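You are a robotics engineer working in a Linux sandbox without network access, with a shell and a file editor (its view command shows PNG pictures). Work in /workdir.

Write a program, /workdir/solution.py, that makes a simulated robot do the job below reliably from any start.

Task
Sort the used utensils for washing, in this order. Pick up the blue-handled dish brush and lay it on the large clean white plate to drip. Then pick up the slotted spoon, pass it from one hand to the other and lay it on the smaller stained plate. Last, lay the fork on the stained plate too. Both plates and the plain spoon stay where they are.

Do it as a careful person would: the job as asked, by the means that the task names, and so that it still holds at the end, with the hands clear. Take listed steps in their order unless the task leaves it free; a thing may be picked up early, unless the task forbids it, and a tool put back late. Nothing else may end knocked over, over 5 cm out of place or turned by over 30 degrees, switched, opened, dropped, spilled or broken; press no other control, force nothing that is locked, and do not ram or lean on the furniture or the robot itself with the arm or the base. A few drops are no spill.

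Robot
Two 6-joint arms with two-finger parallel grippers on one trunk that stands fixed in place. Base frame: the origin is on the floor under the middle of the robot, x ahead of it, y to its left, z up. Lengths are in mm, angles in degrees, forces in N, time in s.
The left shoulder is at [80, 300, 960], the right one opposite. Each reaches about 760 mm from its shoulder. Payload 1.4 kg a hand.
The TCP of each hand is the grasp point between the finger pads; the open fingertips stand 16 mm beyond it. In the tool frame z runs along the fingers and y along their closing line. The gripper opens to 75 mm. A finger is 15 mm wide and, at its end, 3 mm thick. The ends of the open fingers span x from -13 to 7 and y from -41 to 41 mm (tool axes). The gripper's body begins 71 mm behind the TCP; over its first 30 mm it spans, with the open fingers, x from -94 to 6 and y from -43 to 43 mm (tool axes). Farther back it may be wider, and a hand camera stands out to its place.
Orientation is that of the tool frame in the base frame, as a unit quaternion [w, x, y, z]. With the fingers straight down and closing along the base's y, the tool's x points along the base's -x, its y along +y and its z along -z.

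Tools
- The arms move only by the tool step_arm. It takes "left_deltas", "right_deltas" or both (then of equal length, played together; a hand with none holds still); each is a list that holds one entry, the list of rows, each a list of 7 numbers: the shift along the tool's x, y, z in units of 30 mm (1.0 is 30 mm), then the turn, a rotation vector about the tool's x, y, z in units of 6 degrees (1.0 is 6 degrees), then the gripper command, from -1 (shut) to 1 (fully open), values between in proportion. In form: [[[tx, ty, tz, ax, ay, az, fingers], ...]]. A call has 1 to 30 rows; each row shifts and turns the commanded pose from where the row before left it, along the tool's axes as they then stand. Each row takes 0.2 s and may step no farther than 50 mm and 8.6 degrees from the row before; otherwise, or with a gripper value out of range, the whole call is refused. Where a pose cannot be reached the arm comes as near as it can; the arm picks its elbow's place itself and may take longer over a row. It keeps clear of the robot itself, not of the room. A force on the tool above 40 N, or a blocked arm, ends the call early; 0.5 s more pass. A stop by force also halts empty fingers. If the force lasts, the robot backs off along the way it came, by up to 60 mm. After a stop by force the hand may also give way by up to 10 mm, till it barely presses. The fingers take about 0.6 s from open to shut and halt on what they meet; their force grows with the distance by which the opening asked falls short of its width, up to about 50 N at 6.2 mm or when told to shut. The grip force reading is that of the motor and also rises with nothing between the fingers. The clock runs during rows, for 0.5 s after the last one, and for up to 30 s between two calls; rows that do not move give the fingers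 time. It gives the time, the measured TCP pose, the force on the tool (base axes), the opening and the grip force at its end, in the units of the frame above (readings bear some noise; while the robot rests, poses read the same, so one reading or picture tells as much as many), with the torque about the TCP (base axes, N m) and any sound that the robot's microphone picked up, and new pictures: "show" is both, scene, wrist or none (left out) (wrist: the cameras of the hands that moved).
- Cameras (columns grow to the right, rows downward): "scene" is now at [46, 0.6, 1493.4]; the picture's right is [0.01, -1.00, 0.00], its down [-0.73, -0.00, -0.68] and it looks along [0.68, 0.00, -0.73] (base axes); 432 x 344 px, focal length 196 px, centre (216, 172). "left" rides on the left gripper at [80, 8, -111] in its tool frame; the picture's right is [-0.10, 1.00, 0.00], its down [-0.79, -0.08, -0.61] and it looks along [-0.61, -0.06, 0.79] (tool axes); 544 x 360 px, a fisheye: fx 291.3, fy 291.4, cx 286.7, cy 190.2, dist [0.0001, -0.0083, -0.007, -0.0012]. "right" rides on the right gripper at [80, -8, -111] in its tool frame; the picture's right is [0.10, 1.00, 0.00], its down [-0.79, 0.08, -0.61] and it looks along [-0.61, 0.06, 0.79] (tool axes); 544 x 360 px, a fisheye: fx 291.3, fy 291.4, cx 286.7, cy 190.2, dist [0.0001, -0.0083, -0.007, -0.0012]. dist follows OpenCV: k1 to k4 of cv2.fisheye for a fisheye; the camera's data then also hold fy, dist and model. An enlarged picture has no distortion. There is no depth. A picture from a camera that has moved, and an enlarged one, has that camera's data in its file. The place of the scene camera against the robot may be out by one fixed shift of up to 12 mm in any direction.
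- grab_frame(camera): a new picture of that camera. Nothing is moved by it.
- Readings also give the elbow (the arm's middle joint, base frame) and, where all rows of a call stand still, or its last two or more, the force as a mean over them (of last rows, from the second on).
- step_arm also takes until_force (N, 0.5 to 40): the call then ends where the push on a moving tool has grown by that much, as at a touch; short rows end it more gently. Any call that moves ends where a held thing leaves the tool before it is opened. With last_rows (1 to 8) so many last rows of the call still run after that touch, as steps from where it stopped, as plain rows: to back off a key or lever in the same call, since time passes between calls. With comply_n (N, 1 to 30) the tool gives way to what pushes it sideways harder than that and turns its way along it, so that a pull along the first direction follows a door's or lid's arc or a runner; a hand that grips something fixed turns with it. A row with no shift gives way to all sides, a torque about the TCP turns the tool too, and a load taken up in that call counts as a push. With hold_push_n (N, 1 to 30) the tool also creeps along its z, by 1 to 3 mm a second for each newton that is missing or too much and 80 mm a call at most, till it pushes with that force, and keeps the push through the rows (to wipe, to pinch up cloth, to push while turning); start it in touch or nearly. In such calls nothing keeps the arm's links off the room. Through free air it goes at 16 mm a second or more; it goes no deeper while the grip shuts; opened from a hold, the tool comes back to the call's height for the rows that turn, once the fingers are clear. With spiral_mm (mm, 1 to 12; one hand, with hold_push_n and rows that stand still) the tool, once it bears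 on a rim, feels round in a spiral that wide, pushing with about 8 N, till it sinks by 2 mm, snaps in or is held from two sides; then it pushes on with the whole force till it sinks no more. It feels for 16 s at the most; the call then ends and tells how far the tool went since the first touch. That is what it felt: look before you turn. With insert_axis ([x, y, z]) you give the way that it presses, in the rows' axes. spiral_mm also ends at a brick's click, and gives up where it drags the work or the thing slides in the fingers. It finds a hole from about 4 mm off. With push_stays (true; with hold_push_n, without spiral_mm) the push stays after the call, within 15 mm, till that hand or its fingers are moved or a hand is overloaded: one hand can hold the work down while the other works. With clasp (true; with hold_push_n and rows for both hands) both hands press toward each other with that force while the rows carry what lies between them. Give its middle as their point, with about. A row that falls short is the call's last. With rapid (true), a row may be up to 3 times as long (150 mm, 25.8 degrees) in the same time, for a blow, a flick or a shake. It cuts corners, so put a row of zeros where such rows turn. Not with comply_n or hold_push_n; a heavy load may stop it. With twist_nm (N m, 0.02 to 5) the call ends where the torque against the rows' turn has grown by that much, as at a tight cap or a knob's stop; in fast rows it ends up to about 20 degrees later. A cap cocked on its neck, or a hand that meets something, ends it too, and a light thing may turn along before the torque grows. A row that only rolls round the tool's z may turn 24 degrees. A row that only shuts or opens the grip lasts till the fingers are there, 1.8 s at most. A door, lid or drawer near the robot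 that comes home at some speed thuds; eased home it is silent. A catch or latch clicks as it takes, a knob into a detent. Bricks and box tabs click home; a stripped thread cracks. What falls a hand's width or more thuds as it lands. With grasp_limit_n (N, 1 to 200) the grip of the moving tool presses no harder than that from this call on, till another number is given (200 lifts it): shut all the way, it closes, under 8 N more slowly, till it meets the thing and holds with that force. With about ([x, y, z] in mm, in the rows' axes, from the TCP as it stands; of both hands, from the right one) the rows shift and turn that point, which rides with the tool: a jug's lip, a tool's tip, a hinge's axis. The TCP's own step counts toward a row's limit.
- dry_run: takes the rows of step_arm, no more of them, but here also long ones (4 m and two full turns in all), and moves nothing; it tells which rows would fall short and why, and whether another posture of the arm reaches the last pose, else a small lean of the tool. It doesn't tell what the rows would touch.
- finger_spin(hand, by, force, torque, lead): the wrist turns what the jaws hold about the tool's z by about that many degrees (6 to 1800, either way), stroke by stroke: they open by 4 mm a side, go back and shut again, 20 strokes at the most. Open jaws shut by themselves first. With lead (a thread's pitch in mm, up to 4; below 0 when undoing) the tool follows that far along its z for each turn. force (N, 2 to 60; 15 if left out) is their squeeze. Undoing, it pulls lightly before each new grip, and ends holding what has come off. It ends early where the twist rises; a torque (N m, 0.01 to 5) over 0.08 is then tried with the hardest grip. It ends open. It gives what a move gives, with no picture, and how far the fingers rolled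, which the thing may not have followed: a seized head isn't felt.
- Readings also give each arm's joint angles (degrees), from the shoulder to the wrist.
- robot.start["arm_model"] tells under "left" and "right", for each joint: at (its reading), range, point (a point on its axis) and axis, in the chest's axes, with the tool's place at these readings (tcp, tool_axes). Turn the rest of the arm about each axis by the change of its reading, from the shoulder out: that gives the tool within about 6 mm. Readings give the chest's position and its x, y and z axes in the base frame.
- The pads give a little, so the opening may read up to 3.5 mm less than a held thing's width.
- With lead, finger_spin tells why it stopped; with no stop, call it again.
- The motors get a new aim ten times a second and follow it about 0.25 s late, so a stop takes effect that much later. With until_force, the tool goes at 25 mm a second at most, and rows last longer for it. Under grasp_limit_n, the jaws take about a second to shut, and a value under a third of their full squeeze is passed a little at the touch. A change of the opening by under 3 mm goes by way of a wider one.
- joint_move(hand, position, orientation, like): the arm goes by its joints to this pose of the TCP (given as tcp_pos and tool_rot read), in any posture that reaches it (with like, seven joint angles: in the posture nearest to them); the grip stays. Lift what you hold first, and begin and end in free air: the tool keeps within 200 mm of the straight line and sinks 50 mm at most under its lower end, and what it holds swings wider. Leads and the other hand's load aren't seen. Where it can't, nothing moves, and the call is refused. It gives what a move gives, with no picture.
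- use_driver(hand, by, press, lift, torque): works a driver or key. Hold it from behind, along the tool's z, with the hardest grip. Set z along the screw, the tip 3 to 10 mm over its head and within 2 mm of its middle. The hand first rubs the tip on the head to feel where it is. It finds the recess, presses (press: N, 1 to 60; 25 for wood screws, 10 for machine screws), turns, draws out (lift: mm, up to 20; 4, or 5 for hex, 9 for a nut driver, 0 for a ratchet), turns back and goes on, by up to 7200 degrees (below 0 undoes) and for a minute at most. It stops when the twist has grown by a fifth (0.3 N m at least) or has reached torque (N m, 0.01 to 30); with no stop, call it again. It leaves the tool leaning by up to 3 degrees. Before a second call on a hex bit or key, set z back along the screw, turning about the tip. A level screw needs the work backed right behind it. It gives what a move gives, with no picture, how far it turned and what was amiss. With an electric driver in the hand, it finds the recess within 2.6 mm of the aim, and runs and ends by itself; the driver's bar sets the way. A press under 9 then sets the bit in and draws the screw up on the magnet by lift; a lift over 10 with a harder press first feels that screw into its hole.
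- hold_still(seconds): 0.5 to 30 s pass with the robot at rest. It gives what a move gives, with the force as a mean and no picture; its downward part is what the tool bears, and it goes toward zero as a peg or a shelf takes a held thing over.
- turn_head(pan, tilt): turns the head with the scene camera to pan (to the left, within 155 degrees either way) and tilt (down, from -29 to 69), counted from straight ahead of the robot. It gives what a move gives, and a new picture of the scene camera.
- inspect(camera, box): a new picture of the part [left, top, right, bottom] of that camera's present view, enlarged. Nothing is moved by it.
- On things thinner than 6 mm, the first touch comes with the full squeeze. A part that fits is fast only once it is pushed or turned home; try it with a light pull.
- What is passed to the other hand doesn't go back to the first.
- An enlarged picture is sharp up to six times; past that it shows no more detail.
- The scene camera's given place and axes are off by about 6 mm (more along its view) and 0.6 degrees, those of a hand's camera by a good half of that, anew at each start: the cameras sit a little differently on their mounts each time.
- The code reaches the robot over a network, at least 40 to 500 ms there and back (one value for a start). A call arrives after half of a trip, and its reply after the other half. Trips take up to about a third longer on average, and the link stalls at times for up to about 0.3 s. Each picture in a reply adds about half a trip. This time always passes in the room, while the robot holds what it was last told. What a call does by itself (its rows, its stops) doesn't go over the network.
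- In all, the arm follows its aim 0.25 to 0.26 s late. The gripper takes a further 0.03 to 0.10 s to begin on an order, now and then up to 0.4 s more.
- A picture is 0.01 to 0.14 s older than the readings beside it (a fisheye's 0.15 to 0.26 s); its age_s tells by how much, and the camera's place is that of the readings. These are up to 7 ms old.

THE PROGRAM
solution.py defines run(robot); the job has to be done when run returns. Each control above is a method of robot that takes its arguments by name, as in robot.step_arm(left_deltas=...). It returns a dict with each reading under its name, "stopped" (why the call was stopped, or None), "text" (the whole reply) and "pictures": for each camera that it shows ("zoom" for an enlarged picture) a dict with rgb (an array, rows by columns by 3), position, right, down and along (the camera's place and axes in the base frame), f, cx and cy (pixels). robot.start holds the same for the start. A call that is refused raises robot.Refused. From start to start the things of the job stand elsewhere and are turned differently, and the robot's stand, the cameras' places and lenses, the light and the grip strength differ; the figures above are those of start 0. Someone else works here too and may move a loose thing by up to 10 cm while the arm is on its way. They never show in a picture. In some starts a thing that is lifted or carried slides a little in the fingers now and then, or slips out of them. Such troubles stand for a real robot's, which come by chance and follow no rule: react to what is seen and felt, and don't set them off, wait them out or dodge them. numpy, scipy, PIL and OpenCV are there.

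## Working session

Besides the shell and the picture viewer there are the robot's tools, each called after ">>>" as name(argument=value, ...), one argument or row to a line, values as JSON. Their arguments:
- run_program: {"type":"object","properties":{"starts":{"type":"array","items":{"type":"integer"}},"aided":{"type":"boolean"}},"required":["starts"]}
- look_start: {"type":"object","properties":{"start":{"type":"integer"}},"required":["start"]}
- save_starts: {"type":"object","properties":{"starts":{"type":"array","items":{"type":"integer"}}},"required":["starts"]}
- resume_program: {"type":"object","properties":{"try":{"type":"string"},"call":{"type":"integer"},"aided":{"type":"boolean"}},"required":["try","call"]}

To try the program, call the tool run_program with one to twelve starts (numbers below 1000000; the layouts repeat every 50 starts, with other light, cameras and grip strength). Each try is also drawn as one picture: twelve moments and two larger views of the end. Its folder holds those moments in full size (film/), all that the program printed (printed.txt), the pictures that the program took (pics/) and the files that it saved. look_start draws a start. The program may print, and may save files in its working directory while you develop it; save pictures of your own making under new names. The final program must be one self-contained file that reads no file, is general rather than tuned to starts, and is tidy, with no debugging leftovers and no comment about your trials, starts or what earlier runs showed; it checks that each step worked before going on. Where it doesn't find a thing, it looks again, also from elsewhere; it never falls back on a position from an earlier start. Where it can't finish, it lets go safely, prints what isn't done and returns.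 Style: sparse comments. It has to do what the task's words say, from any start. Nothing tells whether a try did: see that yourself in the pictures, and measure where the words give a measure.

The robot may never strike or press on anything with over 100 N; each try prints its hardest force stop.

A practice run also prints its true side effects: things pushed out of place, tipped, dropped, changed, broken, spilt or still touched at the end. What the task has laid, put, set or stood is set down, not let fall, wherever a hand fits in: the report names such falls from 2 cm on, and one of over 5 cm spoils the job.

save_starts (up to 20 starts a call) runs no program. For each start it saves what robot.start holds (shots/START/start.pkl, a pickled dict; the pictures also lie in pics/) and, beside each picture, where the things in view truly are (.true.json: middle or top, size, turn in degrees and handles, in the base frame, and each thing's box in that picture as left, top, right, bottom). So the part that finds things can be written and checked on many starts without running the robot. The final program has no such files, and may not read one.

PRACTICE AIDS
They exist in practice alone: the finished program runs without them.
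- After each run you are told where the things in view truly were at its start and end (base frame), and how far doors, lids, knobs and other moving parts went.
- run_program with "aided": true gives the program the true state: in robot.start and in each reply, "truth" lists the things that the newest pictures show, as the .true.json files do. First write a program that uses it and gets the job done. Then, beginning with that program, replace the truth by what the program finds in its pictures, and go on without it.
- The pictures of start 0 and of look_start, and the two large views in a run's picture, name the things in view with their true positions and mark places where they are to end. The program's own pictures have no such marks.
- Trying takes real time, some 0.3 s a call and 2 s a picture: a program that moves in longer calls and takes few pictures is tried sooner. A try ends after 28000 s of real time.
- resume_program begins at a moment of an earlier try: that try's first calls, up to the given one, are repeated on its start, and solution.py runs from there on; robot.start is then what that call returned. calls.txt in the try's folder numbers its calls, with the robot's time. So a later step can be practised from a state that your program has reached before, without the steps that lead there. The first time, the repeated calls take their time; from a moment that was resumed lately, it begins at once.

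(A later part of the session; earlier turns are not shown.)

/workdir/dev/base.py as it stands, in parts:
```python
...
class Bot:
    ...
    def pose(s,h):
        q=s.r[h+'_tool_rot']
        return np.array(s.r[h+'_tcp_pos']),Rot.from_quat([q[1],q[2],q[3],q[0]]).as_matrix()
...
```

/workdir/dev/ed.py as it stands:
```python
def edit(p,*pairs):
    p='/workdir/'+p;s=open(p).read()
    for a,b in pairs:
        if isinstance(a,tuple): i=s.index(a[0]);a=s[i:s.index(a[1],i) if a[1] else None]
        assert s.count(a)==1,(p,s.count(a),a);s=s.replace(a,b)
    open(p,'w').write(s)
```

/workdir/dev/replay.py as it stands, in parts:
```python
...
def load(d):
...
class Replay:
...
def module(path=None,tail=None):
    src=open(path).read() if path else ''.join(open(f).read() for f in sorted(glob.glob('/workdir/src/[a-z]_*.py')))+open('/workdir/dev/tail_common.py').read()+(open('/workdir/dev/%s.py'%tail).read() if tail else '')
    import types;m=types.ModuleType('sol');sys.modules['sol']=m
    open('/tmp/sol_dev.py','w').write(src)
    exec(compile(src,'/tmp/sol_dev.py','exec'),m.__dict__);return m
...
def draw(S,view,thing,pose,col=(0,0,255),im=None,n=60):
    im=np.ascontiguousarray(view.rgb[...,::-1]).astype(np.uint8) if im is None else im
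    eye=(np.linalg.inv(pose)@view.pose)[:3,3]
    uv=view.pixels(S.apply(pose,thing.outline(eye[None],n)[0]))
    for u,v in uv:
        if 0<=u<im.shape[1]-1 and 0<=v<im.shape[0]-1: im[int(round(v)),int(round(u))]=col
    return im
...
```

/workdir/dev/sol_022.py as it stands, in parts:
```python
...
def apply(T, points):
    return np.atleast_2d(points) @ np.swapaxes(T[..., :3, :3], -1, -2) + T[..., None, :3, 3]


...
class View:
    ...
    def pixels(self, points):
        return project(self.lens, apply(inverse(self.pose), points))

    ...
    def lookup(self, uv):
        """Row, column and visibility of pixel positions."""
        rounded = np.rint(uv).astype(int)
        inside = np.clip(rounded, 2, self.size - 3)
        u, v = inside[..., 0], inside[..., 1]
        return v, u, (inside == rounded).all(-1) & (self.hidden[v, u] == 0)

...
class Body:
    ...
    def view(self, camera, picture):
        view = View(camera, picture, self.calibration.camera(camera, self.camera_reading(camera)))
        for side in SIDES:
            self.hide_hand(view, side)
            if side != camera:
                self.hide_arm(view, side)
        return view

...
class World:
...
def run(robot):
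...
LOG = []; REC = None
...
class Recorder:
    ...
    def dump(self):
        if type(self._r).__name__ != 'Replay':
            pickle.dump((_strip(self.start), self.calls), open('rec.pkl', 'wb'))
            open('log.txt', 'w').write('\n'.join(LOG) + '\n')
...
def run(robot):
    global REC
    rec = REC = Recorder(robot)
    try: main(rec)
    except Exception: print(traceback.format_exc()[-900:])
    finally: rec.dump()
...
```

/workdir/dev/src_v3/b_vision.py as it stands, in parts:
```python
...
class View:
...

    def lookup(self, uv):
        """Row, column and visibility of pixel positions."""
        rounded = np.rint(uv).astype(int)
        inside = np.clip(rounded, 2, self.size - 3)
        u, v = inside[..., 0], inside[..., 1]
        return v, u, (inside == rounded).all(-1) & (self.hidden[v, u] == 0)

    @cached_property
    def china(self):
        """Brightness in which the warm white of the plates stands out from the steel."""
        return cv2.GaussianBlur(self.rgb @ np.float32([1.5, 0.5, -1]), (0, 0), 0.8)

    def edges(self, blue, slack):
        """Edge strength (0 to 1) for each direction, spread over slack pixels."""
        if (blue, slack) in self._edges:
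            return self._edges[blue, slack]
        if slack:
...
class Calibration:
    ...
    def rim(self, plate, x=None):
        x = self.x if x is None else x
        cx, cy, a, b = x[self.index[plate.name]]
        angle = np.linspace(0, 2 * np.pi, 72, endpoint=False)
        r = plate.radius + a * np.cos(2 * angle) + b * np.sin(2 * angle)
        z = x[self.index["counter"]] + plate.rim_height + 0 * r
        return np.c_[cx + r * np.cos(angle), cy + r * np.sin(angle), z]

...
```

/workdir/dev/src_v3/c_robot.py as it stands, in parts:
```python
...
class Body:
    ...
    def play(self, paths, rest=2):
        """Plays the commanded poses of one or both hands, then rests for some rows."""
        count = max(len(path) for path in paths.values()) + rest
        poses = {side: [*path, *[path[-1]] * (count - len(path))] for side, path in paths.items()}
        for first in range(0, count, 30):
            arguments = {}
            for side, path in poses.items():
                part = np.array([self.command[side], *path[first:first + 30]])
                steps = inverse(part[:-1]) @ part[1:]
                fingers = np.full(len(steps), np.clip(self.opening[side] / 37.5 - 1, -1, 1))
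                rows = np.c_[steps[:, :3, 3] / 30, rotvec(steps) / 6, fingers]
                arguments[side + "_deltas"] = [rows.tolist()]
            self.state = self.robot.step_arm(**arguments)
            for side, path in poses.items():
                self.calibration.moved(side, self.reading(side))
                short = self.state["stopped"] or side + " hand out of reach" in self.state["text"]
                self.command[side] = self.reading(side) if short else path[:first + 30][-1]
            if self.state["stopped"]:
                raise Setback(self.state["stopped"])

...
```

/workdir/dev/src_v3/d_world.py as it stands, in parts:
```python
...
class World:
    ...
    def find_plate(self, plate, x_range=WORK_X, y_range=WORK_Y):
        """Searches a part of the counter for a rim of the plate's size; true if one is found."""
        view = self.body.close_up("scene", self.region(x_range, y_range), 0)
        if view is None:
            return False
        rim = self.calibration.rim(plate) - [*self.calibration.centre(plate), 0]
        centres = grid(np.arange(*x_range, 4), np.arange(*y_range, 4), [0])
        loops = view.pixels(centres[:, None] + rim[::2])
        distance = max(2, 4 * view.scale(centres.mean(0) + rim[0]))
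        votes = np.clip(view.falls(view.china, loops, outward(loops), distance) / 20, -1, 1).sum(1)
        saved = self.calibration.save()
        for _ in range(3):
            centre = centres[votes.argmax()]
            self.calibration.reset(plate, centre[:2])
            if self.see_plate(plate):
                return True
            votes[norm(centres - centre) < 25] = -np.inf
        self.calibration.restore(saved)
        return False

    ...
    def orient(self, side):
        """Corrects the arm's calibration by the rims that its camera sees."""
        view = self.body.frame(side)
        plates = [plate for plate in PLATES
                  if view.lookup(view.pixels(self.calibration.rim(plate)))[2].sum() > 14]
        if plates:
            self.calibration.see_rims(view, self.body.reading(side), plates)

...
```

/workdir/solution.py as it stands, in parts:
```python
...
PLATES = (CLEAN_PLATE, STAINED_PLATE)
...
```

>>> run_program(
  starts=[179,203,232,266],
)

```text
start 179: the program ran to its end; ended at 354 s after 225 calls; force stops 0; side effects: none; picture: runs/023_start179/film.png
truly, at the start (base frame, mm): dish brush middle [633.0, -130.0, 888.0], turned 0.0 degrees; dinner plate middle [538.0, -373.0, 880.0], turned 66.0 degrees; slotted spoon middle [653.0, -40.0, 878.0], turned 0.0 degrees; used plate middle [633.0, 170.0, 878.0], turned -90.0 degrees; fork middle [540.0, 325.0, 878.0], turned 19.0 degrees; top bench drawer unit drawer middle [568.0, 200.0, 744.0], slid to 0.0 (shut 0.0, open 475.0)
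truly, at the end (base frame, mm): dish brush middle [544.0, -372.0, 908.0], turned -9.0 degrees; dinner plate middle [538.0, -373.0, 880.0], turned 67.0 degrees; slotted spoon middle [629.0, 152.0, 890.0], turned 166.0 degrees; used plate middle [633.0, 170.0, 878.0], turned -90.0 degrees; fork middle [649.0, 186.0, 886.0], turned -19.0 degrees
truly, parts that move: top bench drawer unit drawer slides from 0 (shut) to 475 (open) mm: 0 at the start, 0 to 0 on the way, 0 at the end; red stop button slides from 0 (shut) to 4 (open) mm: -0 at the start, -0 to -0 on the way, -0 at the end; second bench drawer unit drawer slides from 0 (shut) to 475 (open) mm: 0 at the start, 0 to 0 on the way, 0 at the end; green wash button slides from 0 (shut) to 4 (open) mm: -0 at the start, -0 to -0 on the way, -0 at the end; belt switch turns from 0 (shut) to 50 (open) degrees: 0 at the start, 0 to 0 on the way, 0 at the end; main switch turns from 0 (shut) to 90 (open) degrees: 0 at the start, 0 to 0 on the way, 0 at the end; third bench drawer unit drawer slides from 0 (shut) to 475 (open) mm: 0 at the start, 0 to 0 on the way, 0 at the end
Starting over with the dish brush: the dish brush is not where it was seen
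Starting over with the fork: the fork sags in the fingers

start 203: the program ran to its end; ended at 295 s after 200 calls; force stops 0; side effects: none; picture: runs/023_start203/film.png
truly, at the start (base frame, mm): dish brush middle [616.0, -160.0, 888.0], turned 4.0 degrees; dinner plate middle [508.0, -385.0, 880.0], turned 96.0 degrees; slotted spoon middle [648.0, -38.0, 878.0], turned -4.0 degrees; used plate middle [631.0, 148.0, 878.0], turned -81.0 degrees; fork middle [505.0, 319.0, 878.0], turned -14.0 degrees; top bench drawer unit drawer middle [668.0, 200.0, 744.0], slid to 0.0 (shut 0.0, open 475.0); left bench cupboard door middle [469.0, -233.0, 491.0], turned to 0.0 degrees (shut 0.0, open 108.0)
truly, at the end (base frame, mm): dish brush middle [510.0, -385.0, 908.0], turned -13.0 degrees; dinner plate middle [508.0, -385.0, 880.0], turned 96.0 degrees; slotted spoon middle [631.0, 131.0, 889.0], turned 167.0 degrees; used plate middle [631.0, 148.0, 878.0], turned -81.0 degrees; fork middle [644.0, 173.0, 887.0], turned -13.0 degrees
truly, parts that move: top bench drawer unit drawer slides from 0 (shut) to 475 (open) mm: 0 at the start, 0 to 0 on the way, 0 at the end; left bench cupboard door turns from 0 (shut) to 108 (open) degrees: 0 at the start, 0 to 0 on the way, 0 at the end; second bench drawer unit drawer slides from 0 (shut) to 475 (open) mm: 0 at the start, 0 to 0 on the way, 0 at the end; red stop button slides from 0 (shut) to 4 (open) mm: -0 at the start, -0 to -0 on the way, -0 at the end; green wash button slides from 0 (shut) to 4 (open) mm: -0 at the start, -0 to -0 on the way, -0 at the end; right bench cupboard door turns from 0 (shut) to 108 (open) degrees: 0 at the start, 0 to 0 on the way, 0 at the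 end; third bench drawer unit drawer slides from 0 (shut) to 475 (open) mm: 0 at the start, 0 to 0 on the way, 0 at the end; belt switch turns from 0 (shut) to 50 (open) degrees: 0 at the start, 0 to 0 on the way, 0 at the end

start 232: the program ran to its end; ended at 270 s after 191 calls; force stops 0; side effects: none; picture: runs/023_start232/film.png
truly, at the start (base frame, mm): dish brush middle [636.0, -130.0, 888.0], turned 0.0 degrees; dinner plate middle [511.0, -356.0, 880.0], turned -112.0 degrees; slotted spoon middle [656.0, -40.0, 878.0], turned 0.0 degrees; used plate middle [590.0, 125.0, 878.0], turned 89.0 degrees; fork middle [587.0, 423.0, 878.0], turned 84.0 degrees; top bench drawer unit drawer middle [618.0, 200.0, 744.0], slid to 0.0 (shut 0.0, open 475.0); left bench cupboard door middle [419.0, -233.0, 491.0], turned to 0.0 degrees (shut 0.0, open 108.0); second bench drawer unit drawer middle [618.0, 200.0, 609.0], slid to 0.0 (shut 0.0, open 475.0)
truly, at the end (base frame, mm): dish brush middle [597.0, -314.0, 908.0], turned 0.0 degrees; dinner plate middle [581.0, -312.0, 880.0], turned -112.0 degrees; slotted spoon middle [592.0, 109.0, 889.0], turned 159.0 degrees; used plate middle [590.0, 125.0, 878.0], turned 89.0 degrees; fork middle [606.0, 144.0, 887.0], turned -25.0 degrees
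truly, parts that move: top bench drawer unit drawer slides from 0 (shut) to 475 (open) mm: 0 at the start, 0 to 0 on the way, 0 at the end; left bench cupboard door turns from 0 (shut) to 108 (open) degrees: 0 at the start, 0 to 0 on the way, 0 at the end; second bench drawer unit drawer slides from 0 (shut) to 475 (open) mm: 0 at the start, 0 to 0 on the way, 0 at the end; red stop button slides from 0 (shut) to 4 (open) mm: -0 at the start, -0 to -0 on the way, -0 at the end; green wash button slides from 0 (shut) to 4 (open) mm: -0 at the start, -0 to -0 on the way, -0 at the end; third bench drawer unit drawer slides from 0 (shut) to 475 (open) mm: 0 at the start, 0 to 0 on the way, 0 at the end; belt switch turns from 0 (shut) to 50 (open) degrees: 0 at the start, 0 to 0 on the way, 0 at the end; main switch turns from 0 (shut) to 90 (open) degrees: 0 at the start, 0 to 0 on the way, 0 at the end

start 266: the program ran to its end; ended at 279 s after 176 calls; force stops 0; side effects: none; picture: runs/023_start266/film.png
truly, at the start (base frame, mm): dish brush middle [488.0, -128.0, 888.0], turned 178.0 degrees; dinner plate middle [493.0, -342.0, 880.0], turned -82.0 degrees; slotted spoon middle [570.0, -54.0, 878.0], turned 0.0 degrees; used plate middle [448.0, 143.0, 878.0], turned -128.0 degrees; fork middle [581.0, 362.0, 878.0], turned -25.0 degrees; top bench drawer unit drawer middle [618.0, 250.0, 744.0], slid to 0.0 (shut 0.0, open 475.0); second bench drawer unit drawer middle [618.0, 250.0, 609.0], slid to 0.0 (shut 0.0, open 475.0); left bench cupboard door middle [419.0, -183.0, 491.0], turned to 0.0 degrees (shut 0.0, open 108.0); right bench cupboard door middle [419.0, -467.0, 491.0], turned to 0.0 degrees (shut 0.0, open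 108.0)
truly, at the end (base frame, mm): dish brush middle [486.0, -346.0, 908.0], turned 175.0 degrees; dinner plate middle [493.0, -342.0, 880.0], turned -82.0 degrees; slotted spoon middle [448.0, 129.0, 889.0], turned 154.0 degrees; used plate middle [448.0, 143.0, 878.0], turned -128.0 degrees; fork middle [465.0, 164.0, 887.0], turned -30.0 degrees
truly, parts that move: top bench drawer unit drawer slides from 0 (shut) to 475 (open) mm: 0 at the start, 0 to 0 on the way, 0 at the end; second bench drawer unit drawer slides from 0 (shut) to 475 (open) mm: 0 at the start, 0 to 0 on the way, 0 at the end; left bench cupboard door turns from 0 (shut) to 108 (open) degrees: 0 at the start, 0 to 0 on the way, 0 at the end; right bench cupboard door turns from 0 (shut) to 108 (open) degrees: 0 at the start, 0 to 0 on the way, 0 at the end; green wash button slides from 0 (shut) to 4 (open) mm: -0 at the start, -0 to -0 on the way, -0 at the end; red stop button slides from 0 (shut) to 4 (open) mm: -0 at the start, -0 to -0 on the way, -0 at the end; belt switch turns from 0 (shut) to 50 (open) degrees: 0 at the start, 0 to 0 on the way, 0 at the end; main switch turns from 0 (shut) to 90 (open) degrees: 0 at the start, 0 to 0 on the way, 0 at the end
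Starting over with the fork: the fork is not where it was seen
```

```bash
cd /workdir; cat > dev/air.py <<'E'
import sys;sys.path.insert(0,'/workdir/dev')
from replay import *
ims=[]
for a in sys.argv[2:]:
    d,n=a.split(':');n=int(n)
    S=module(sys.argv[1]);r=Replay('runs/'+d,n+1)
    _f=S.World.in_air
    def f(self,thing,pose,view,pivot,spread):
        p=_f(self,thing,pose,view,pivot,spread)
        if r.n==n:
            print(a,S.LOG[-1],'hidden share',1-view.lookup(view.pixels(S.apply(pose,thing.hull)))[2].mean(),1-view.lookup(view.pixels(S.apply(p,thing.hull)))[2].mean())
            q=_f(self,thing,pose,view,pivot,(*spread[:4],2,2));print('   level fit',S.LOG[-1])
            im=draw(S,view,thing,pose,(0,0,255),n=200);im=draw(S,view,thing,p,(0,200,0),im,n=200)
            im[view.hidden>0]=im[view.hidden>0]*[1,0.8,0.6]+[40,0,0];ims.append(cv2.resize(im,(600,450)))
        return p
    S.World.in_air=f
    import io,contextlib
    try: S.run(r)
    except End as e: pass
cv2.imwrite('dev/v.png',np.hstack(ims))
E
python3 dev/air.py dev/sol_022.py 022_start129:82 022_start129:228 | grep -v Starting
```

```text
022_start129:82  82 in_air dish brush 0.56 [-9.4  3.1 -1.2 -0.1 12.4 -1.9] hidden share 0.86 0.86
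   level fit  82 in_air dish brush 0.54 [ 7.4  2.1 -0.8 -1.1 -0.3 -0.2]
022_start129:228 228 in_air fork 0.52 [-18.2  -1.    0.4   0.7  14.4   0.2] hidden share 0.86 0.85
   level fit 228 in_air fork 0.51 [-5.8  1.1  0.  -1.1  0.1 -1.3]
```

View /workdir/dev/v.png

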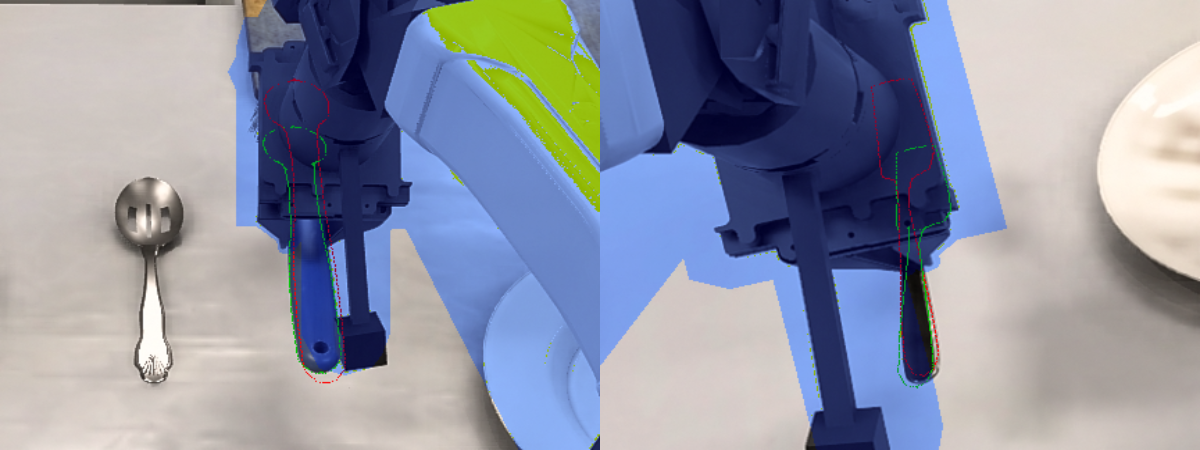

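```bash
cd /workdir; nproc; cat > dev/air2.py <<'E'
import sys;sys.path.insert(0,'/workdir/dev')
from replay import *
import io,contextlib,types
d=sys.argv[1]
src=open('dev/sol_022.py').read();S=types.ModuleType('sol');sys.modules['sol']=S;exec(compile(src,'x','exec'),S.__dict__)
r=Replay('runs/'+d);out=[]
_f=S.World.in_air
def f(self,thing,pose,view,pivot,spread):
    p=_f(self,thing,pose,view,pivot,spread)
    t=[t for t in r.calls[r.n-1][2].get('truth') or [] if t['name']==thing.name]
    if view is not None and t:
        c=np.array(t[0]['centre']);mid=lambda T:(S.apply(T,thing.hull).min(0)+S.apply(T,thing.hull).max(0))/2
        out.append((d,r.n,thing.name,view.camera,view.lookup(view.pixels(S.apply(pose,thing.hull)))[2].mean(),S.apply(pose-p,thing.hull)[:,2].max(),np.degrees(np.arccos(pose[2,2])),np.degrees(np.arccos(p[2,2])),t[0]['tilt']))
    return p
S.World.in_air=f
with contextlib.redirect_stdout(io.StringIO()):
    try: S.run(r)
    except End as e: print(e,file=sys.stderr)
pickle.dump(out,open('/tmp/air_%s.pkl'%d,'wb'))
E
ls runs | grep ^022 | OMP_NUM_THREADS=1 OPENBLAS_NUM_THREADS=1 timeout 560 xargs -P 6 -n1 python3 dev/air2.py; python3 - <<'E'
import glob,pickle,numpy as np
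R=[r for f in glob.glob('/tmp/air_022*.pkl') for r in pickle.load(open(f,'rb'))]
print(len(R))
for cam in ('scene','hand'):
  for lo,hi in ((0,.15),(.15,.25),(.25,.35),(.35,.5),(.5,.7),(.7,1.01)):
    A=np.array([r[4:] for r in R if (r[3]=='scene')==(cam=='scene') and lo<=r[4]<hi])
    if len(A): print(cam,lo,hi,len(A),'sag max %.0f'%A[:,1].max(),'tilt err expected %.1f max %.1f| fit %.1f max %.1f'%(abs(A[:,2]-A[:,4]).mean(),abs(A[:,2]-A[:,4]).max(),abs(A[:,3]-A[:,4]).mean(),abs(A[:,3]-A[:,4]).max()))
E
```

```text
2
124
scene 0 0.15 15 sag max 33 tilt err expected 1.3 max 2.1| fit 2.8 max 12.2
scene 0.15 0.25 8 sag max 17 tilt err expected 1.2 max 3.3| fit 4.0 max 6.3
scene 0.25 0.35 6 sag max 25 tilt err expected 0.8 max 2.0| fit 2.7 max 7.8
scene 0.35 0.5 24 sag max 13 tilt err expected 1.0 max 4.2| fit 1.4 max 5.7
scene 0.5 0.7 27 sag max 10 tilt err expected 1.0 max 2.9| fit 0.9 max 2.3
scene 0.7 1.01 20 sag max 13 tilt err expected 1.6 max 3.6| fit 1.1 max 2.7
hand 0.5 0.7 3 sag max 1 tilt err expected 0.8 max 1.2| fit 0.3 max 0.5
hand 0.7 1.01 21 sag max 5 tilt err expected 0.8 max 2.7| fit 0.7 max 3.1
```

```bash
cd /workdir/dev; python3 - <<'E'
from ed import edit
edit('src/b_vision.py',
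 ('''    @cached_property
    def china''','''    def shown_share(self, points):
        return self.lookup(self.pixels(points))[2].mean()

    @cached_property
    def china'''))
edit('src/d_world.py',
 ('''        plates = [plate for plate in PLATES
                  if view.lookup(view.pixels(self.calibration.rim(plate)))[2].sum() > 14]
''','''        plates = [plate for plate in PLATES if view.shown_share(self.calibration.rim(plate)) > 0.2]
'''),
 ('''        if view is None:
            return pose
''','''        if view is None or view.shown_share(apply(pose, thing.hull)) < 1 / 3:
            return pose
'''))
E
cd ..; sh dev/build.sh; awk 'length>100{print FNR": "length}' solution.py; diff solution.py dev/clean_v3.py; cp solution.py dev/clean_v4.py; cp -r src dev/src_v4
```

```text
286,288d285
<     def shown_share(self, points):
<         return self.lookup(self.pixels(points))[2].mean()
< 
849c846,847
<         plates = [plate for plate in PLATES if view.shown_share(self.calibration.rim(plate)) > 0.2]
---
>         plates = [plate for plate in PLATES
>                   if view.lookup(view.pixels(self.calibration.rim(plate)))[2].sum() > 14]
962c960
<         if view is None or view.shown_share(apply(pose, thing.hull)) < 1 / 3:
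---
>         if view is None:
```

>>> run_program(
  starts=[40,41,42,43,44,45,46,47,48,49],
)

```text
start 40: the program ran to its end; ended at 246 s after 167 calls; force stops 0; side effects: none; picture: runs/024_start40/film.png
truly, at the start (base frame, mm): dish brush middle [623.0, -130.0, 888.0], turned 0.0 degrees; dinner plate middle [519.0, -377.0, 880.0], turned 71.0 degrees; slotted spoon middle [643.0, -40.0, 878.0], turned 0.0 degrees; used plate middle [533.0, 209.0, 878.0], turned 142.0 degrees; fork middle [547.0, 384.0, 878.0], turned 8.0 degrees; top bench drawer unit drawer middle [568.0, 200.0, 744.0], slid to 0.0 (shut 0.0, open 475.0)
truly, at the end (base frame, mm): dish brush middle [525.0, -378.0, 908.0], turned -9.0 degrees; dinner plate middle [519.0, -377.0, 880.0], turned 71.0 degrees; slotted spoon middle [532.0, 194.0, 890.0], turned 171.0 degrees; used plate middle [533.0, 209.0, 878.0], turned 142.0 degrees; fork middle [543.0, 235.0, 887.0], turned -10.0 degrees
truly, parts that move: top bench drawer unit drawer slides from 0 (shut) to 475 (open) mm: 0 at the start, 0 to 0 on the way, 0 at the end; second bench drawer unit drawer slides from 0 (shut) to 475 (open) mm: 0 at the start, 0 to 0 on the way, 0 at the end; red stop button slides from 0 (shut) to 4 (open) mm: -0 at the start, -0 to -0 on the way, -0 at the end; green wash button slides from 0 (shut) to 4 (open) mm: -0 at the start, -0 to -0 on the way, -0 at the end; belt switch turns from 0 (shut) to 50 (open) degrees: 0 at the start, 0 to 0 on the way, 0 at the end; third bench drawer unit drawer slides from 0 (shut) to 475 (open) mm: 0 at the start, 0 to 0 on the way, 0 at the end; main switch turns from 0 (shut) to 90 (open) degrees: 0 at the start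, 0 to 0 on the way, 0 at the end

start 41: the program ran to its end; ended at 232 s after 160 calls; force stops 0; side effects: none; picture: runs/024_start41/film.png
truly, at the start (base frame, mm): dish brush middle [500.0, -123.0, 888.0], turned 0.0 degrees; dinner plate middle [502.0, -358.0, 880.0], turned 27.0 degrees; slotted spoon middle [412.0, -38.0, 878.0], turned 178.0 degrees; used plate middle [545.0, 196.0, 878.0], turned 24.0 degrees; fork middle [524.0, 417.0, 878.0], turned 9.0 degrees; top bench drawer unit drawer middle [568.0, 150.0, 744.0], slid to 0.0 (shut 0.0, open 475.0)
truly, at the end (base frame, mm): dish brush middle [502.0, -360.0, 908.0], turned -5.0 degrees; dinner plate middle [502.0, -358.0, 880.0], turned 27.0 degrees; slotted spoon middle [548.0, 181.0, 890.0], turned -11.0 degrees; used plate middle [545.0, 196.0, 878.0], turned 24.0 degrees; fork middle [548.0, 220.0, 887.0], turned -5.0 degrees
truly, parts that move: top bench drawer unit drawer slides from 0 (shut) to 475 (open) mm: 0 at the start, 0 to 0 on the way, 0 at the end; second bench drawer unit drawer slides from 0 (shut) to 475 (open) mm: 0 at the start, 0 to 0 on the way, 0 at the end; red stop button slides from 0 (shut) to 4 (open) mm: -0 at the start, -0 to -0 on the way, -0 at the end; green wash button slides from 0 (shut) to 4 (open) mm: -0 at the start, -0 to -0 on the way, -0 at the end; belt switch turns from 0 (shut) to 50 (open) degrees: 0 at the start, 0 to 0 on the way, 0 at the end; main switch turns from 0 (shut) to 90 (open) degrees: 0 at the start, 0 to 0 on the way, 0 at the end; left bench cupboard door turns from 0 (shut) to 108 (open) degrees: 0 at the start, 0 to 0 on the way, 0 at the end; third bench drawer unit drawer slides from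 0 (shut) to 475 (open) mm: 0 at the start, 0 to 0 on the way, 0 at the end

start 42: the program ran to its end; ended at 265 s after 167 calls; force stops 0; side effects: none; picture: runs/024_start42/film.png
truly, at the start (base frame, mm): dish brush middle [620.0, -154.0, 888.0], turned -170.0 degrees; dinner plate middle [582.0, -433.0, 880.0], turned -41.0 degrees; slotted spoon middle [568.0, 16.0, 878.0], turned 174.0 degrees; used plate middle [576.0, 177.0, 878.0], turned 174.0 degrees; fork middle [558.0, 385.0, 878.0], turned -122.0 degrees; top bench drawer unit drawer middle [618.0, 200.0, 744.0], slid to 0.0 (shut 0.0, open 475.0); left bench cupboard door middle [419.0, -233.0, 491.0], turned to 0.0 degrees (shut 0.0, open 108.0); second bench drawer unit drawer middle [618.0, 200.0, 609.0], slid to 0.0 (shut 0.0, open 475.0)
truly, at the end (base frame, mm): dish brush middle [580.0, -433.0, 908.0], turned 165.0 degrees; dinner plate middle [582.0, -433.0, 880.0], turned -41.0 degrees; slotted spoon middle [582.0, 160.0, 889.0], turned -16.0 degrees; used plate middle [577.0, 176.0, 878.0], turned 174.0 degrees; fork middle [589.0, 202.0, 889.0], turned 168.0 degrees
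truly, parts that move: top bench drawer unit drawer slides from 0 (shut) to 475 (open) mm: 0 at the start, 0 to 0 on the way, 0 at the end; left bench cupboard door turns from 0 (shut) to 108 (open) degrees: 0 at the start, 0 to 0 on the way, 0 at the end; second bench drawer unit drawer slides from 0 (shut) to 475 (open) mm: 0 at the start, 0 to 0 on the way, 0 at the end; red stop button slides from 0 (shut) to 4 (open) mm: -0 at the start, -0 to -0 on the way, -0 at the end; green wash button slides from 0 (shut) to 4 (open) mm: -0 at the start, -0 to -0 on the way, -0 at the end; third bench drawer unit drawer slides from 0 (shut) to 475 (open) mm: 0 at the start, 0 to 0 on the way, 0 at the end; belt switch turns from 0 (shut) to 50 (open) degrees: 0 at the start, 0 to 0 on the way, 0 at the end; main switch turns from 0 (shut) to 90 (open) degrees: 0 at the start, 0 to 0 on the way, 0 at the end

start 43: the program ran to its end; ended at 300 s after 167 calls; force stops 0; side effects: none; picture: runs/024_start43/film.png
truly, at the start (base frame, mm): dish brush middle [575.0, -180.0, 888.0], turned 0.0 degrees; dinner plate middle [639.0, -421.0, 880.0], turned -92.0 degrees; slotted spoon middle [611.0, -103.0, 878.0], turned 7.0 degrees; used plate middle [545.0, 76.0, 878.0], turned 17.0 degrees; fork middle [496.0, 347.0, 878.0], turned 71.0 degrees; top bench drawer unit drawer middle [718.0, 150.0, 744.0], slid to 0.0 (shut 0.0, open 475.0); left bench cupboard door middle [519.0, -283.0, 491.0], turned to 0.0 degrees (shut 0.0, open 108.0)
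truly, at the end (base frame, mm): dish brush middle [641.0, -422.0, 908.0], turned -14.0 degrees; dinner plate middle [639.0, -421.0, 880.0], turned -92.0 degrees; slotted spoon middle [543.0, 62.0, 889.0], turned 155.0 degrees; used plate middle [545.0, 76.0, 878.0], turned 17.0 degrees; fork middle [560.0, 95.0, 887.0], turned -30.0 degrees
truly, parts that move: top bench drawer unit drawer slides from 0 (shut) to 475 (open) mm: 0 at the start, 0 to 0 on the way, 0 at the end; left bench cupboard door turns from 0 (shut) to 108 (open) degrees: 0 at the start, 0 to 0 on the way, 0 at the end; second bench drawer unit drawer slides from 0 (shut) to 475 (open) mm: 0 at the start, 0 to 0 on the way, 0 at the end

start 44: the program ran to its end; ended at 329 s after 179 calls; force stops 0; side effects: none; picture: runs/024_start44/film.png
truly, at the start (base frame, mm): dish brush middle [559.0, -149.0, 888.0], turned 5.0 degrees; dinner plate middle [557.0, -498.0, 880.0], turned 80.0 degrees; slotted spoon middle [570.0, -62.0, 878.0], turned 0.0 degrees; used plate middle [467.0, 123.0, 878.0], turned -155.0 degrees; fork middle [543.0, 441.0, 878.0], turned -54.0 degrees; top bench drawer unit drawer middle [618.0, 250.0, 744.0], slid to 0.0 (shut 0.0, open 475.0); second bench drawer unit drawer middle [618.0, 250.0, 609.0], slid to 0.0 (shut 0.0, open 475.0); left bench cupboard door middle [419.0, -183.0, 491.0], turned to 0.0 degrees (shut 0.0, open 108.0); right bench cupboard door middle [419.0, -467.0, 491.0], turned to 0.0 degrees (shut 0.0, open 108.0)
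truly, at the end (base frame, mm): dish brush middle [562.0, -496.0, 908.0], turned -24.0 degrees; dinner plate middle [557.0, -498.0, 880.0], turned 80.0 degrees; slotted spoon middle [462.0, 107.0, 890.0], turned 155.0 degrees; used plate middle [467.0, 123.0, 878.0], turned -155.0 degrees; fork middle [479.0, 146.0, 887.0], turned -25.0 degrees
truly, parts that move: top bench drawer unit drawer slides from 0 (shut) to 475 (open) mm: 0 at the start, 0 to 0 on the way, 0 at the end; second bench drawer unit drawer slides from 0 (shut) to 475 (open) mm: 0 at the start, 0 to 0 on the way, 0 at the end; left bench cupboard door turns from 0 (shut) to 108 (open) degrees: 0 at the start, 0 to 0 on the way, 0 at the end; right bench cupboard door turns from 0 (shut) to 108 (open) degrees: 0 at the start, 0 to 0 on the way, 0 at the end; belt switch turns from 0 (shut) to 50 (open) degrees: 0 at the start, 0 to 0 on the way, 0 at the end; main switch turns from 0 (shut) to 90 (open) degrees: 0 at the start, 0 to 0 on the way, 0 at the end; green wash button slides from 0 (shut) to 4 (open) mm: -0 at the start, -0 to -0 on the way, -0 at the end
Starting over with the dish brush: the dish brush is not where it was seen

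start 45: the program ran to its end; ended at 316 s after 172 calls; force stops 0; side effects: none; picture: runs/024_start45/film.png
truly, at the start (base frame, mm): dish brush middle [437.0, -130.0, 888.0], turned 0.0 degrees; dinner plate middle [474.0, -425.0, 880.0], turned -102.0 degrees; slotted spoon middle [407.0, -21.0, 878.0], turned 0.0 degrees; used plate middle [533.0, 157.0, 878.0], turned 33.0 degrees; fork middle [471.0, 395.0, 878.0], turned 148.0 degrees; top bench drawer unit drawer middle [568.0, 200.0, 744.0], slid to 0.0 (shut 0.0, open 475.0)
truly, at the end (base frame, mm): dish brush middle [473.0, -423.0, 908.0], turned -15.0 degrees; dinner plate middle [474.0, -425.0, 880.0], turned -102.0 degrees; slotted spoon middle [518.0, 144.0, 890.0], turned 165.0 degrees; used plate middle [533.0, 157.0, 878.0], turned 33.0 degrees; fork middle [546.0, 182.0, 888.0], turned 160.0 degrees
truly, parts that move: top bench drawer unit drawer slides from 0 (shut) to 475 (open) mm: 0 at the start, 0 to 0 on the way, 0 at the end; second bench drawer unit drawer slides from 0 (shut) to 475 (open) mm: 0 at the start, 0 to 0 on the way, 0 at the end; red stop button slides from 0 (shut) to 4 (open) mm: -0 at the start, -0 to -0 on the way, -0 at the end; green wash button slides from 0 (shut) to 4 (open) mm: -0 at the start, -0 to -0 on the way, -0 at the end; belt switch turns from 0 (shut) to 50 (open) degrees: 0 at the start, 0 to 0 on the way, 0 at the end; left bench cupboard door turns from 0 (shut) to 108 (open) degrees: 0 at the start, 0 to 0 on the way, 0 at the end; right bench cupboard door turns from 0 (shut) to 108 (open) degrees: 0 at the start, 0 to 0 on the way, 0 at the end; third bench drawer unit drawer slides from 0 (shut) to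 475 (open) mm: 0 at the start, 0 to 0 on the way, 0 at the end
Starting over with the fork: the fork is not where it was seen

start 46: the program ran to its end; ended at 329 s after 199 calls; force stops 0; side effects: none; picture: runs/024_start46/film.png
truly, at the start (base frame, mm): dish brush middle [550.0, -245.0, 888.0], turned 0.0 degrees; dinner plate middle [530.0, -559.0, 880.0], turned -57.0 degrees; slotted spoon middle [570.0, -155.0, 878.0], turned 0.0 degrees; used plate middle [561.0, 13.0, 878.0], turned -161.0 degrees; fork middle [447.0, 242.0, 878.0], turned 146.0 degrees; top bench drawer unit drawer middle [618.0, 150.0, 744.0], slid to 0.0 (shut 0.0, open 475.0); left bench cupboard door middle [419.0, -283.0, 491.0], turned to 0.0 degrees (shut 0.0, open 108.0); second bench drawer unit drawer middle [618.0, 150.0, 609.0], slid to 0.0 (shut 0.0, open 475.0)
truly, at the end (base frame, mm): dish brush middle [537.0, -561.0, 908.0], turned -30.0 degrees; dinner plate middle [530.0, -559.0, 880.0], turned -57.0 degrees; slotted spoon middle [557.0, -4.0, 890.0], turned 150.0 degrees; used plate middle [562.0, 13.0, 878.0], turned -162.0 degrees; fork middle [579.0, 30.0, 888.0], turned 145.0 degrees
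truly, parts that move: top bench drawer unit drawer slides from 0 (shut) to 475 (open) mm: 0 at the start, 0 to 0 on the way, 0 at the end; left bench cupboard door turns from 0 (shut) to 108 (open) degrees: 0 at the start, 0 to 0 on the way, 0 at the end; second bench drawer unit drawer slides from 0 (shut) to 475 (open) mm: 0 at the start, 0 to 0 on the way, 0 at the end; right bench cupboard door turns from 0 (shut) to 108 (open) degrees: 0 at the start, 0 to 0 on the way, 0 at the end; third bench drawer unit drawer slides from 0 (shut) to 475 (open) mm: 0 at the start, 0 to 0 on the way, 0 at the end; red stop button slides from 0 (shut) to 4 (open) mm: -0 at the start, -0 to -0 on the way, -0 at the end; green wash button slides from 0 (shut) to 4 (open) mm: -0 at the start, -0 to -0 on the way, -0 at the end
Starting over with the slotted spoon: the right hand does not hold the slotted spoon

start 47: the program ran to its end; ended at 318 s after 175 calls; force stops 0; side effects: none; picture: runs/024_start47/film.png
truly, at the start (base frame, mm): dish brush middle [539.0, -168.0, 888.0], turned -173.0 degrees; dinner plate middle [492.0, -451.0, 880.0], turned 59.0 degrees; slotted spoon middle [517.0, -49.0, 878.0], turned 23.0 degrees; used plate middle [477.0, 156.0, 878.0], turned 3.0 degrees; fork middle [556.0, 372.0, 878.0], turned -108.0 degrees; top bench drawer unit drawer middle [618.0, 200.0, 744.0], slid to 0.0 (shut 0.0, open 475.0); left bench cupboard door middle [419.0, -233.0, 491.0], turned to 0.0 degrees (shut 0.0, open 108.0); second bench drawer unit drawer middle [618.0, 200.0, 609.0], slid to 0.0 (shut 0.0, open 475.0)
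truly, at the end (base frame, mm): dish brush middle [491.0, -451.0, 908.0], turned 162.0 degrees; dinner plate middle [492.0, -451.0, 880.0], turned 59.0 degrees; slotted spoon middle [477.0, 140.0, 889.0], turned 159.0 degrees; used plate middle [477.0, 156.0, 878.0], turned 3.0 degrees; fork middle [490.0, 178.0, 888.0], turned 154.0 degrees
truly, parts that move: top bench drawer unit drawer slides from 0 (shut) to 475 (open) mm: 0 at the start, 0 to 0 on the way, 0 at the end; left bench cupboard door turns from 0 (shut) to 108 (open) degrees: 0 at the start, 0 to 0 on the way, 0 at the end; second bench drawer unit drawer slides from 0 (shut) to 475 (open) mm: 0 at the start, 0 to 0 on the way, 0 at the end; right bench cupboard door turns from 0 (shut) to 108 (open) degrees: 0 at the start, 0 to 0 on the way, 0 at the end; belt switch turns from 0 (shut) to 50 (open) degrees: 0 at the start, 0 to 0 on the way, 0 at the end; green wash button slides from 0 (shut) to 4 (open) mm: -0 at the start, -0 to -0 on the way, -0 at the end; red stop button slides from 0 (shut) to 4 (open) mm: -0 at the start, -0 to -0 on the way, -0 at the end; main switch turns from 0 (shut) to 90 (open) degrees: 0 at the start, 0 to 0 on the way, 0 at the end

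start 48: the program ran to its end; ended at 266 s after 169 calls; force stops 0; side effects: none; picture: runs/024_start48/film.png
truly, at the start (base frame, mm): dish brush middle [489.0, -174.0, 888.0], turned 1.0 degrees; dinner plate middle [467.0, -416.0, 880.0], turned 159.0 degrees; slotted spoon middle [544.0, -30.0, 878.0], turned 162.0 degrees; used plate middle [385.0, 165.0, 878.0], turned -96.0 degrees; fork middle [454.0, 431.0, 878.0], turned -116.0 degrees; top bench drawer unit drawer middle [568.0, 200.0, 744.0], slid to 0.0 (shut 0.0, open 475.0)
truly, at the end (base frame, mm): dish brush middle [475.0, -418.0, 908.0], turned -14.0 degrees; dinner plate middle [467.0, -416.0, 880.0], turned 159.0 degrees; slotted spoon middle [394.0, 146.0, 890.0], turned -21.0 degrees; used plate middle [386.0, 165.0, 878.0], turned -96.0 degrees; fork middle [399.0, 190.0, 888.0], turned 164.0 degrees
truly, parts that move: top bench drawer unit drawer slides from 0 (shut) to 475 (open) mm: 0 at the start, 0 to 0 on the way, 0 at the end; second bench drawer unit drawer slides from 0 (shut) to 475 (open) mm: 0 at the start, 0 to 0 on the way, 0 at the end; left bench cupboard door turns from 0 (shut) to 108 (open) degrees: 0 at the start, 0 to 0 on the way, 0 at the end; right bench cupboard door turns from 0 (shut) to 108 (open) degrees: 0 at the start, 0 to 0 on the way, 0 at the end; main switch turns from 0 (shut) to 90 (open) degrees: 0 at the start, 0 to 0 on the way, 0 at the end; belt switch turns from 0 (shut) to 50 (open) degrees: 0 at the start, 0 to 0 on the way, 0 at the end

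start 49: the program ran to its end; ended at 326 s after 170 calls; force stops 0; side effects: none; picture: runs/024_start49/film.png
truly, at the start (base frame, mm): dish brush middle [560.0, -87.0, 888.0], turned 2.0 degrees; dinner plate middle [536.0, -329.0, 880.0], turned 48.0 degrees; slotted spoon middle [573.0, 43.0, 878.0], turned 168.0 degrees; used plate middle [470.0, 244.0, 878.0], turned -164.0 degrees; fork middle [481.0, 446.0, 878.0], turned 20.0 degrees; top bench drawer unit drawer middle [618.0, 200.0, 744.0], slid to 0.0 (shut 0.0, open 475.0); left bench cupboard door middle [419.0, -233.0, 491.0], turned to 0.0 degrees (shut 0.0, open 108.0); second bench drawer unit drawer middle [618.0, 200.0, 609.0], slid to 0.0 (shut 0.0, open 475.0)
truly, at the end (base frame, mm): dish brush middle [534.0, -326.0, 908.0], turned -6.0 degrees; dinner plate middle [536.0, -329.0, 880.0], turned 48.0 degrees; slotted spoon middle [478.0, 227.0, 890.0], turned -11.0 degrees; used plate middle [470.0, 244.0, 878.0], turned -164.0 degrees; fork middle [478.0, 270.0, 887.0], turned -5.0 degrees
truly, parts that move: top bench drawer unit drawer slides from 0 (shut) to 475 (open) mm: 0 at the start, 0 to 0 on the way, 0 at the end; left bench cupboard door turns from 0 (shut) to 108 (open) degrees: 0 at the start, 0 to 0 on the way, 0 at the end; second bench drawer unit drawer slides from 0 (shut) to 475 (open) mm: 0 at the start, 0 to 0 on the way, 0 at the end; third bench drawer unit drawer slides from 0 (shut) to 475 (open) mm: 0 at the start, 0 to 0 on the way, 0 at the end
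```

```bash
cd /workdir; cmp solution.py runs/024_start40/solution.py && echo same; grep -h 'hardest\|force' runs/024_*/printed.txt | head -3; ls runs/024_start46/film; python3 - <<'E'
import cv2,glob,numpy as np
ims=[]
for n in range(40,50):
    f=sorted(glob.glob('/workdir/runs/024_start%d/film/*.png'%n))[-1]
    im=cv2.imread(f);im=cv2.resize(im,(400,int(400*im.shape[0]/im.shape[1])));cv2.putText(im,str(n),(5,20),0,0.7,(0,0,255),2);ims.append(im)
ims+=[ims[0]*0]*2
cv2.imwrite('/workdir/dev/v.png',np.vstack([np.hstack(ims[i:i+4]) for i in (0,4,8)]))
E
```

```text
same
00_0s.png
01_15s.png
02_40s.png
03_58s.png
04_82s.png
05_102s.png
06_135s.png
07_170s.png
08_200s.png
09_238s.png
10_296s.png
11_329s.png
```

View /workdir/dev/v.png

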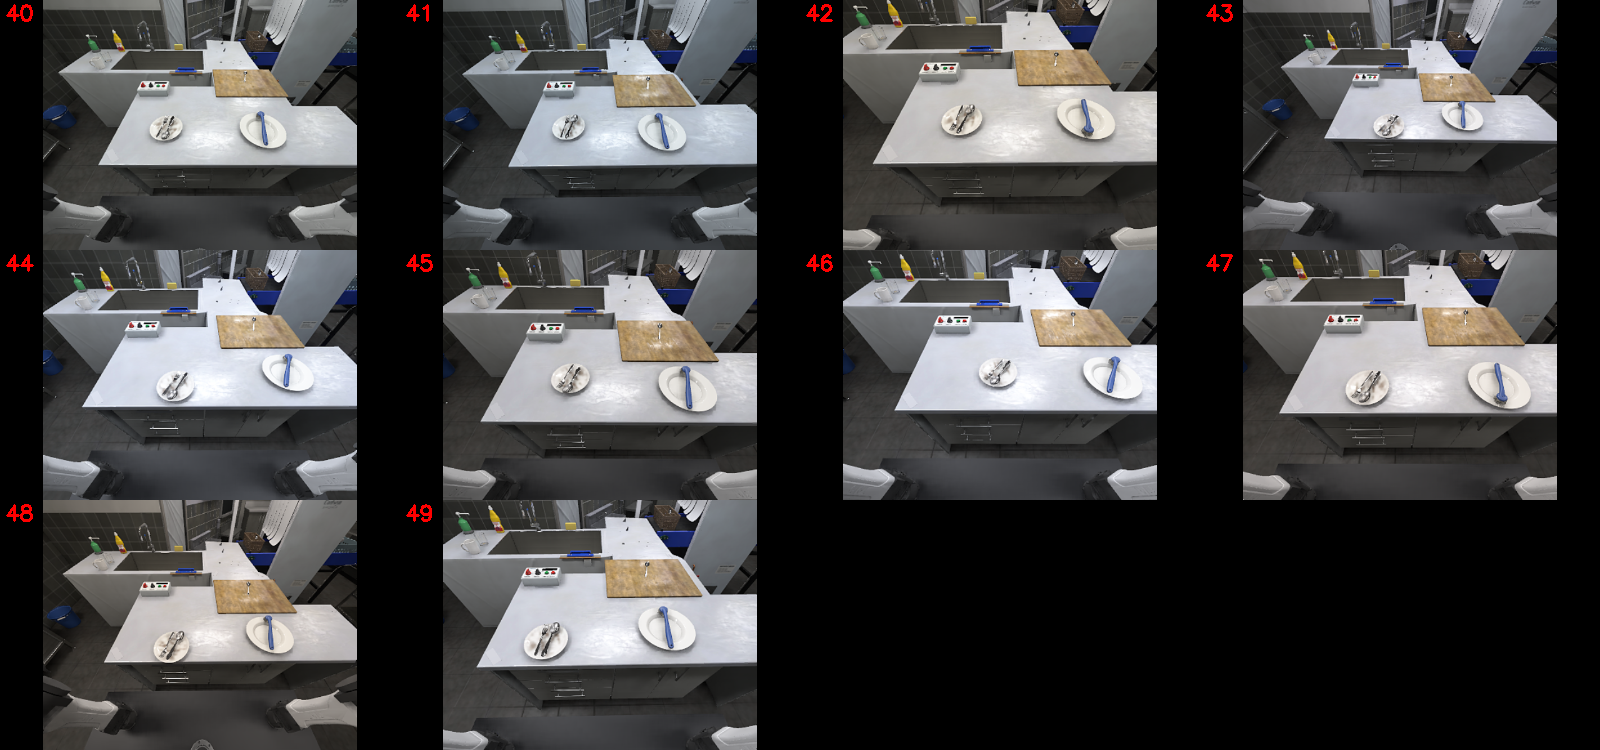

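View /workdir/runs/024_start46/film.png

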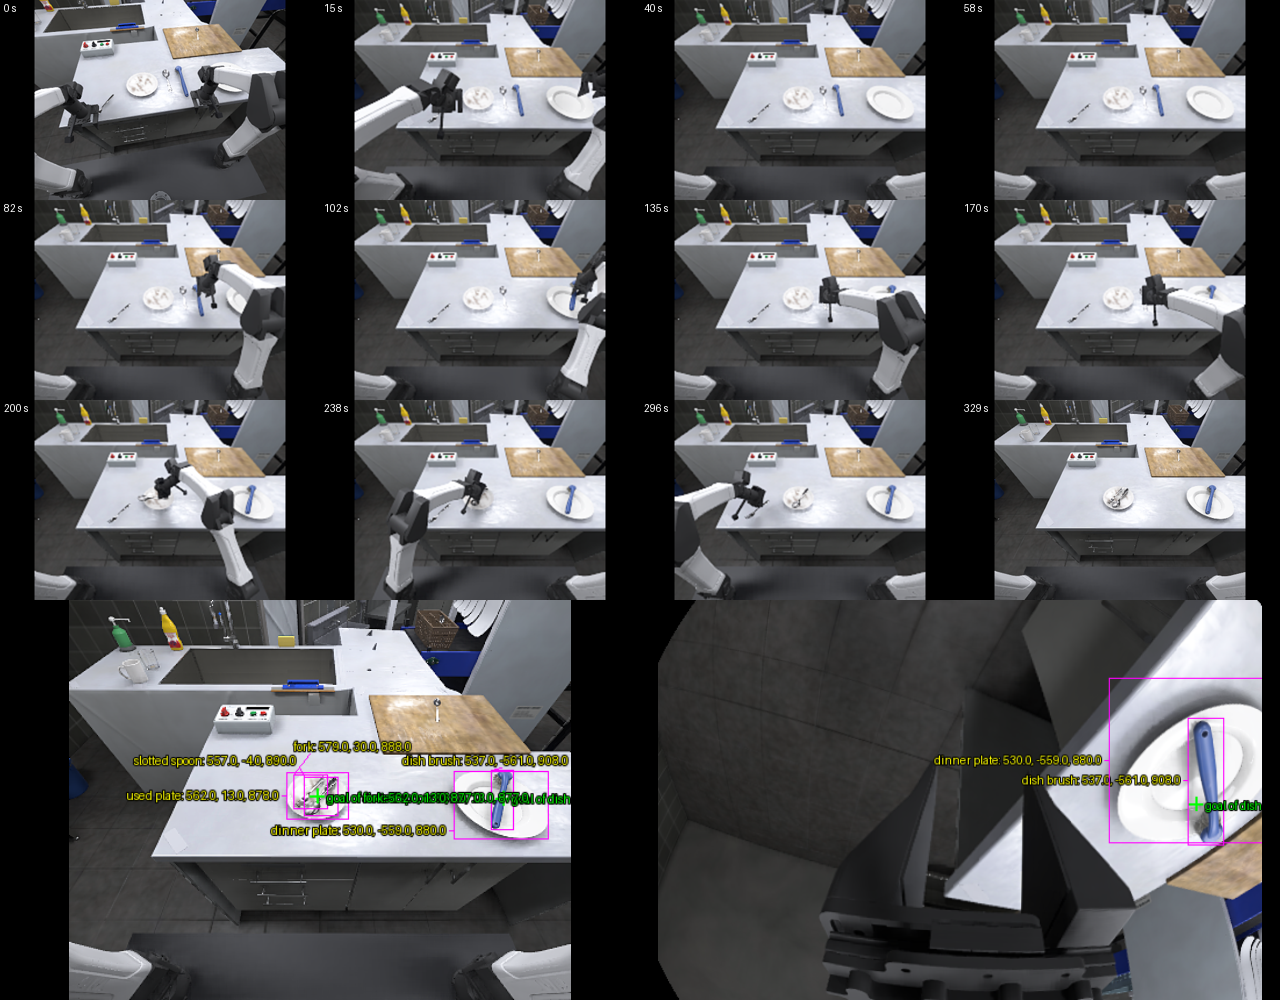

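```bash
cd /workdir; awk '$2>128 && $2<162' runs/024_start46/calls.txt | tr '\n' ';' | sed 's/step_arm/S/g; s/ s / /g'; echo; python3 - <<'E'
import cv2,glob,json,numpy as np,os
def pics(d):
    fs=sorted(glob.glob('/workdir/runs/%s/pics/*.png'%d),key=lambda f:int(os.path.basename(f).split('_')[0]));return fs
for d in ('024_start44','024_start45','024_start46'):
    print(d,' '.join(os.path.basename(f)[:-4].replace('_zoom','z').replace('_left','L').replace('_right','R').replace('_scene','S') for f in pics(d)[40:]))
E
```

```text
79 131.0 S;80 131.2 grab_frame;81 133.2 S;82 134.5 S;83 135.6 S;84 136.7 S;85 137.9 S;86 139.0 S;87 140.2 S;88 141.3 S;89 143.2 S;90 145.7 S;91 147.2 S;92 149.1 S;93 150.4 S;94 152.7 S;95 157.5 S;96 157.7 inspect;97 158.2 inspect;98 160.4 inspect;
024_start44 057z 058z 059z 060z 064R 065R 070z 071z 073z 076R 077R 079R 094z 097z 098R 099z 111z 112z 113z 114z 118R 119R 121R 134z 136R 137z 141L 144L 146L 156z 159z 160L 161z 173z 174z 175z 176z 179L 180L 182L 190z 192z 193L 194z 205z 206z 207z 208z 209z 210z 211z 212z
024_start45 055z 056z 058z 059z 062R 063R 065R 076z 079z 080R 081z 093z 094z 095z 097z 100R 101R 103R 116z 119R 120z 122L 125L 127L 136z 139z 140L 141z 152z 153z 154z 155z 158L 159L 163z 164z 165z 168L 169L 171L 181z 184z 185L 186z 196z 197z 198z 199z 200z 201z 202z 203z 204z 205z
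024_start46 057z 058z 059z 060z 063R 064R 066R 075z 078z 079R 080z 089z 090z 091z 092z 095R 096R 098R 117z 118z 119z 122R 123R 125R 140z 142R 145z 147L 149L 152L 163z 166z 167L 168z 183z 184z 185z 186z 188z 189z 191L 192L 195L 207z 209z 210L 211z 223z 224z 225z 226z 227z 228z 229z 230z 231z 233z
```

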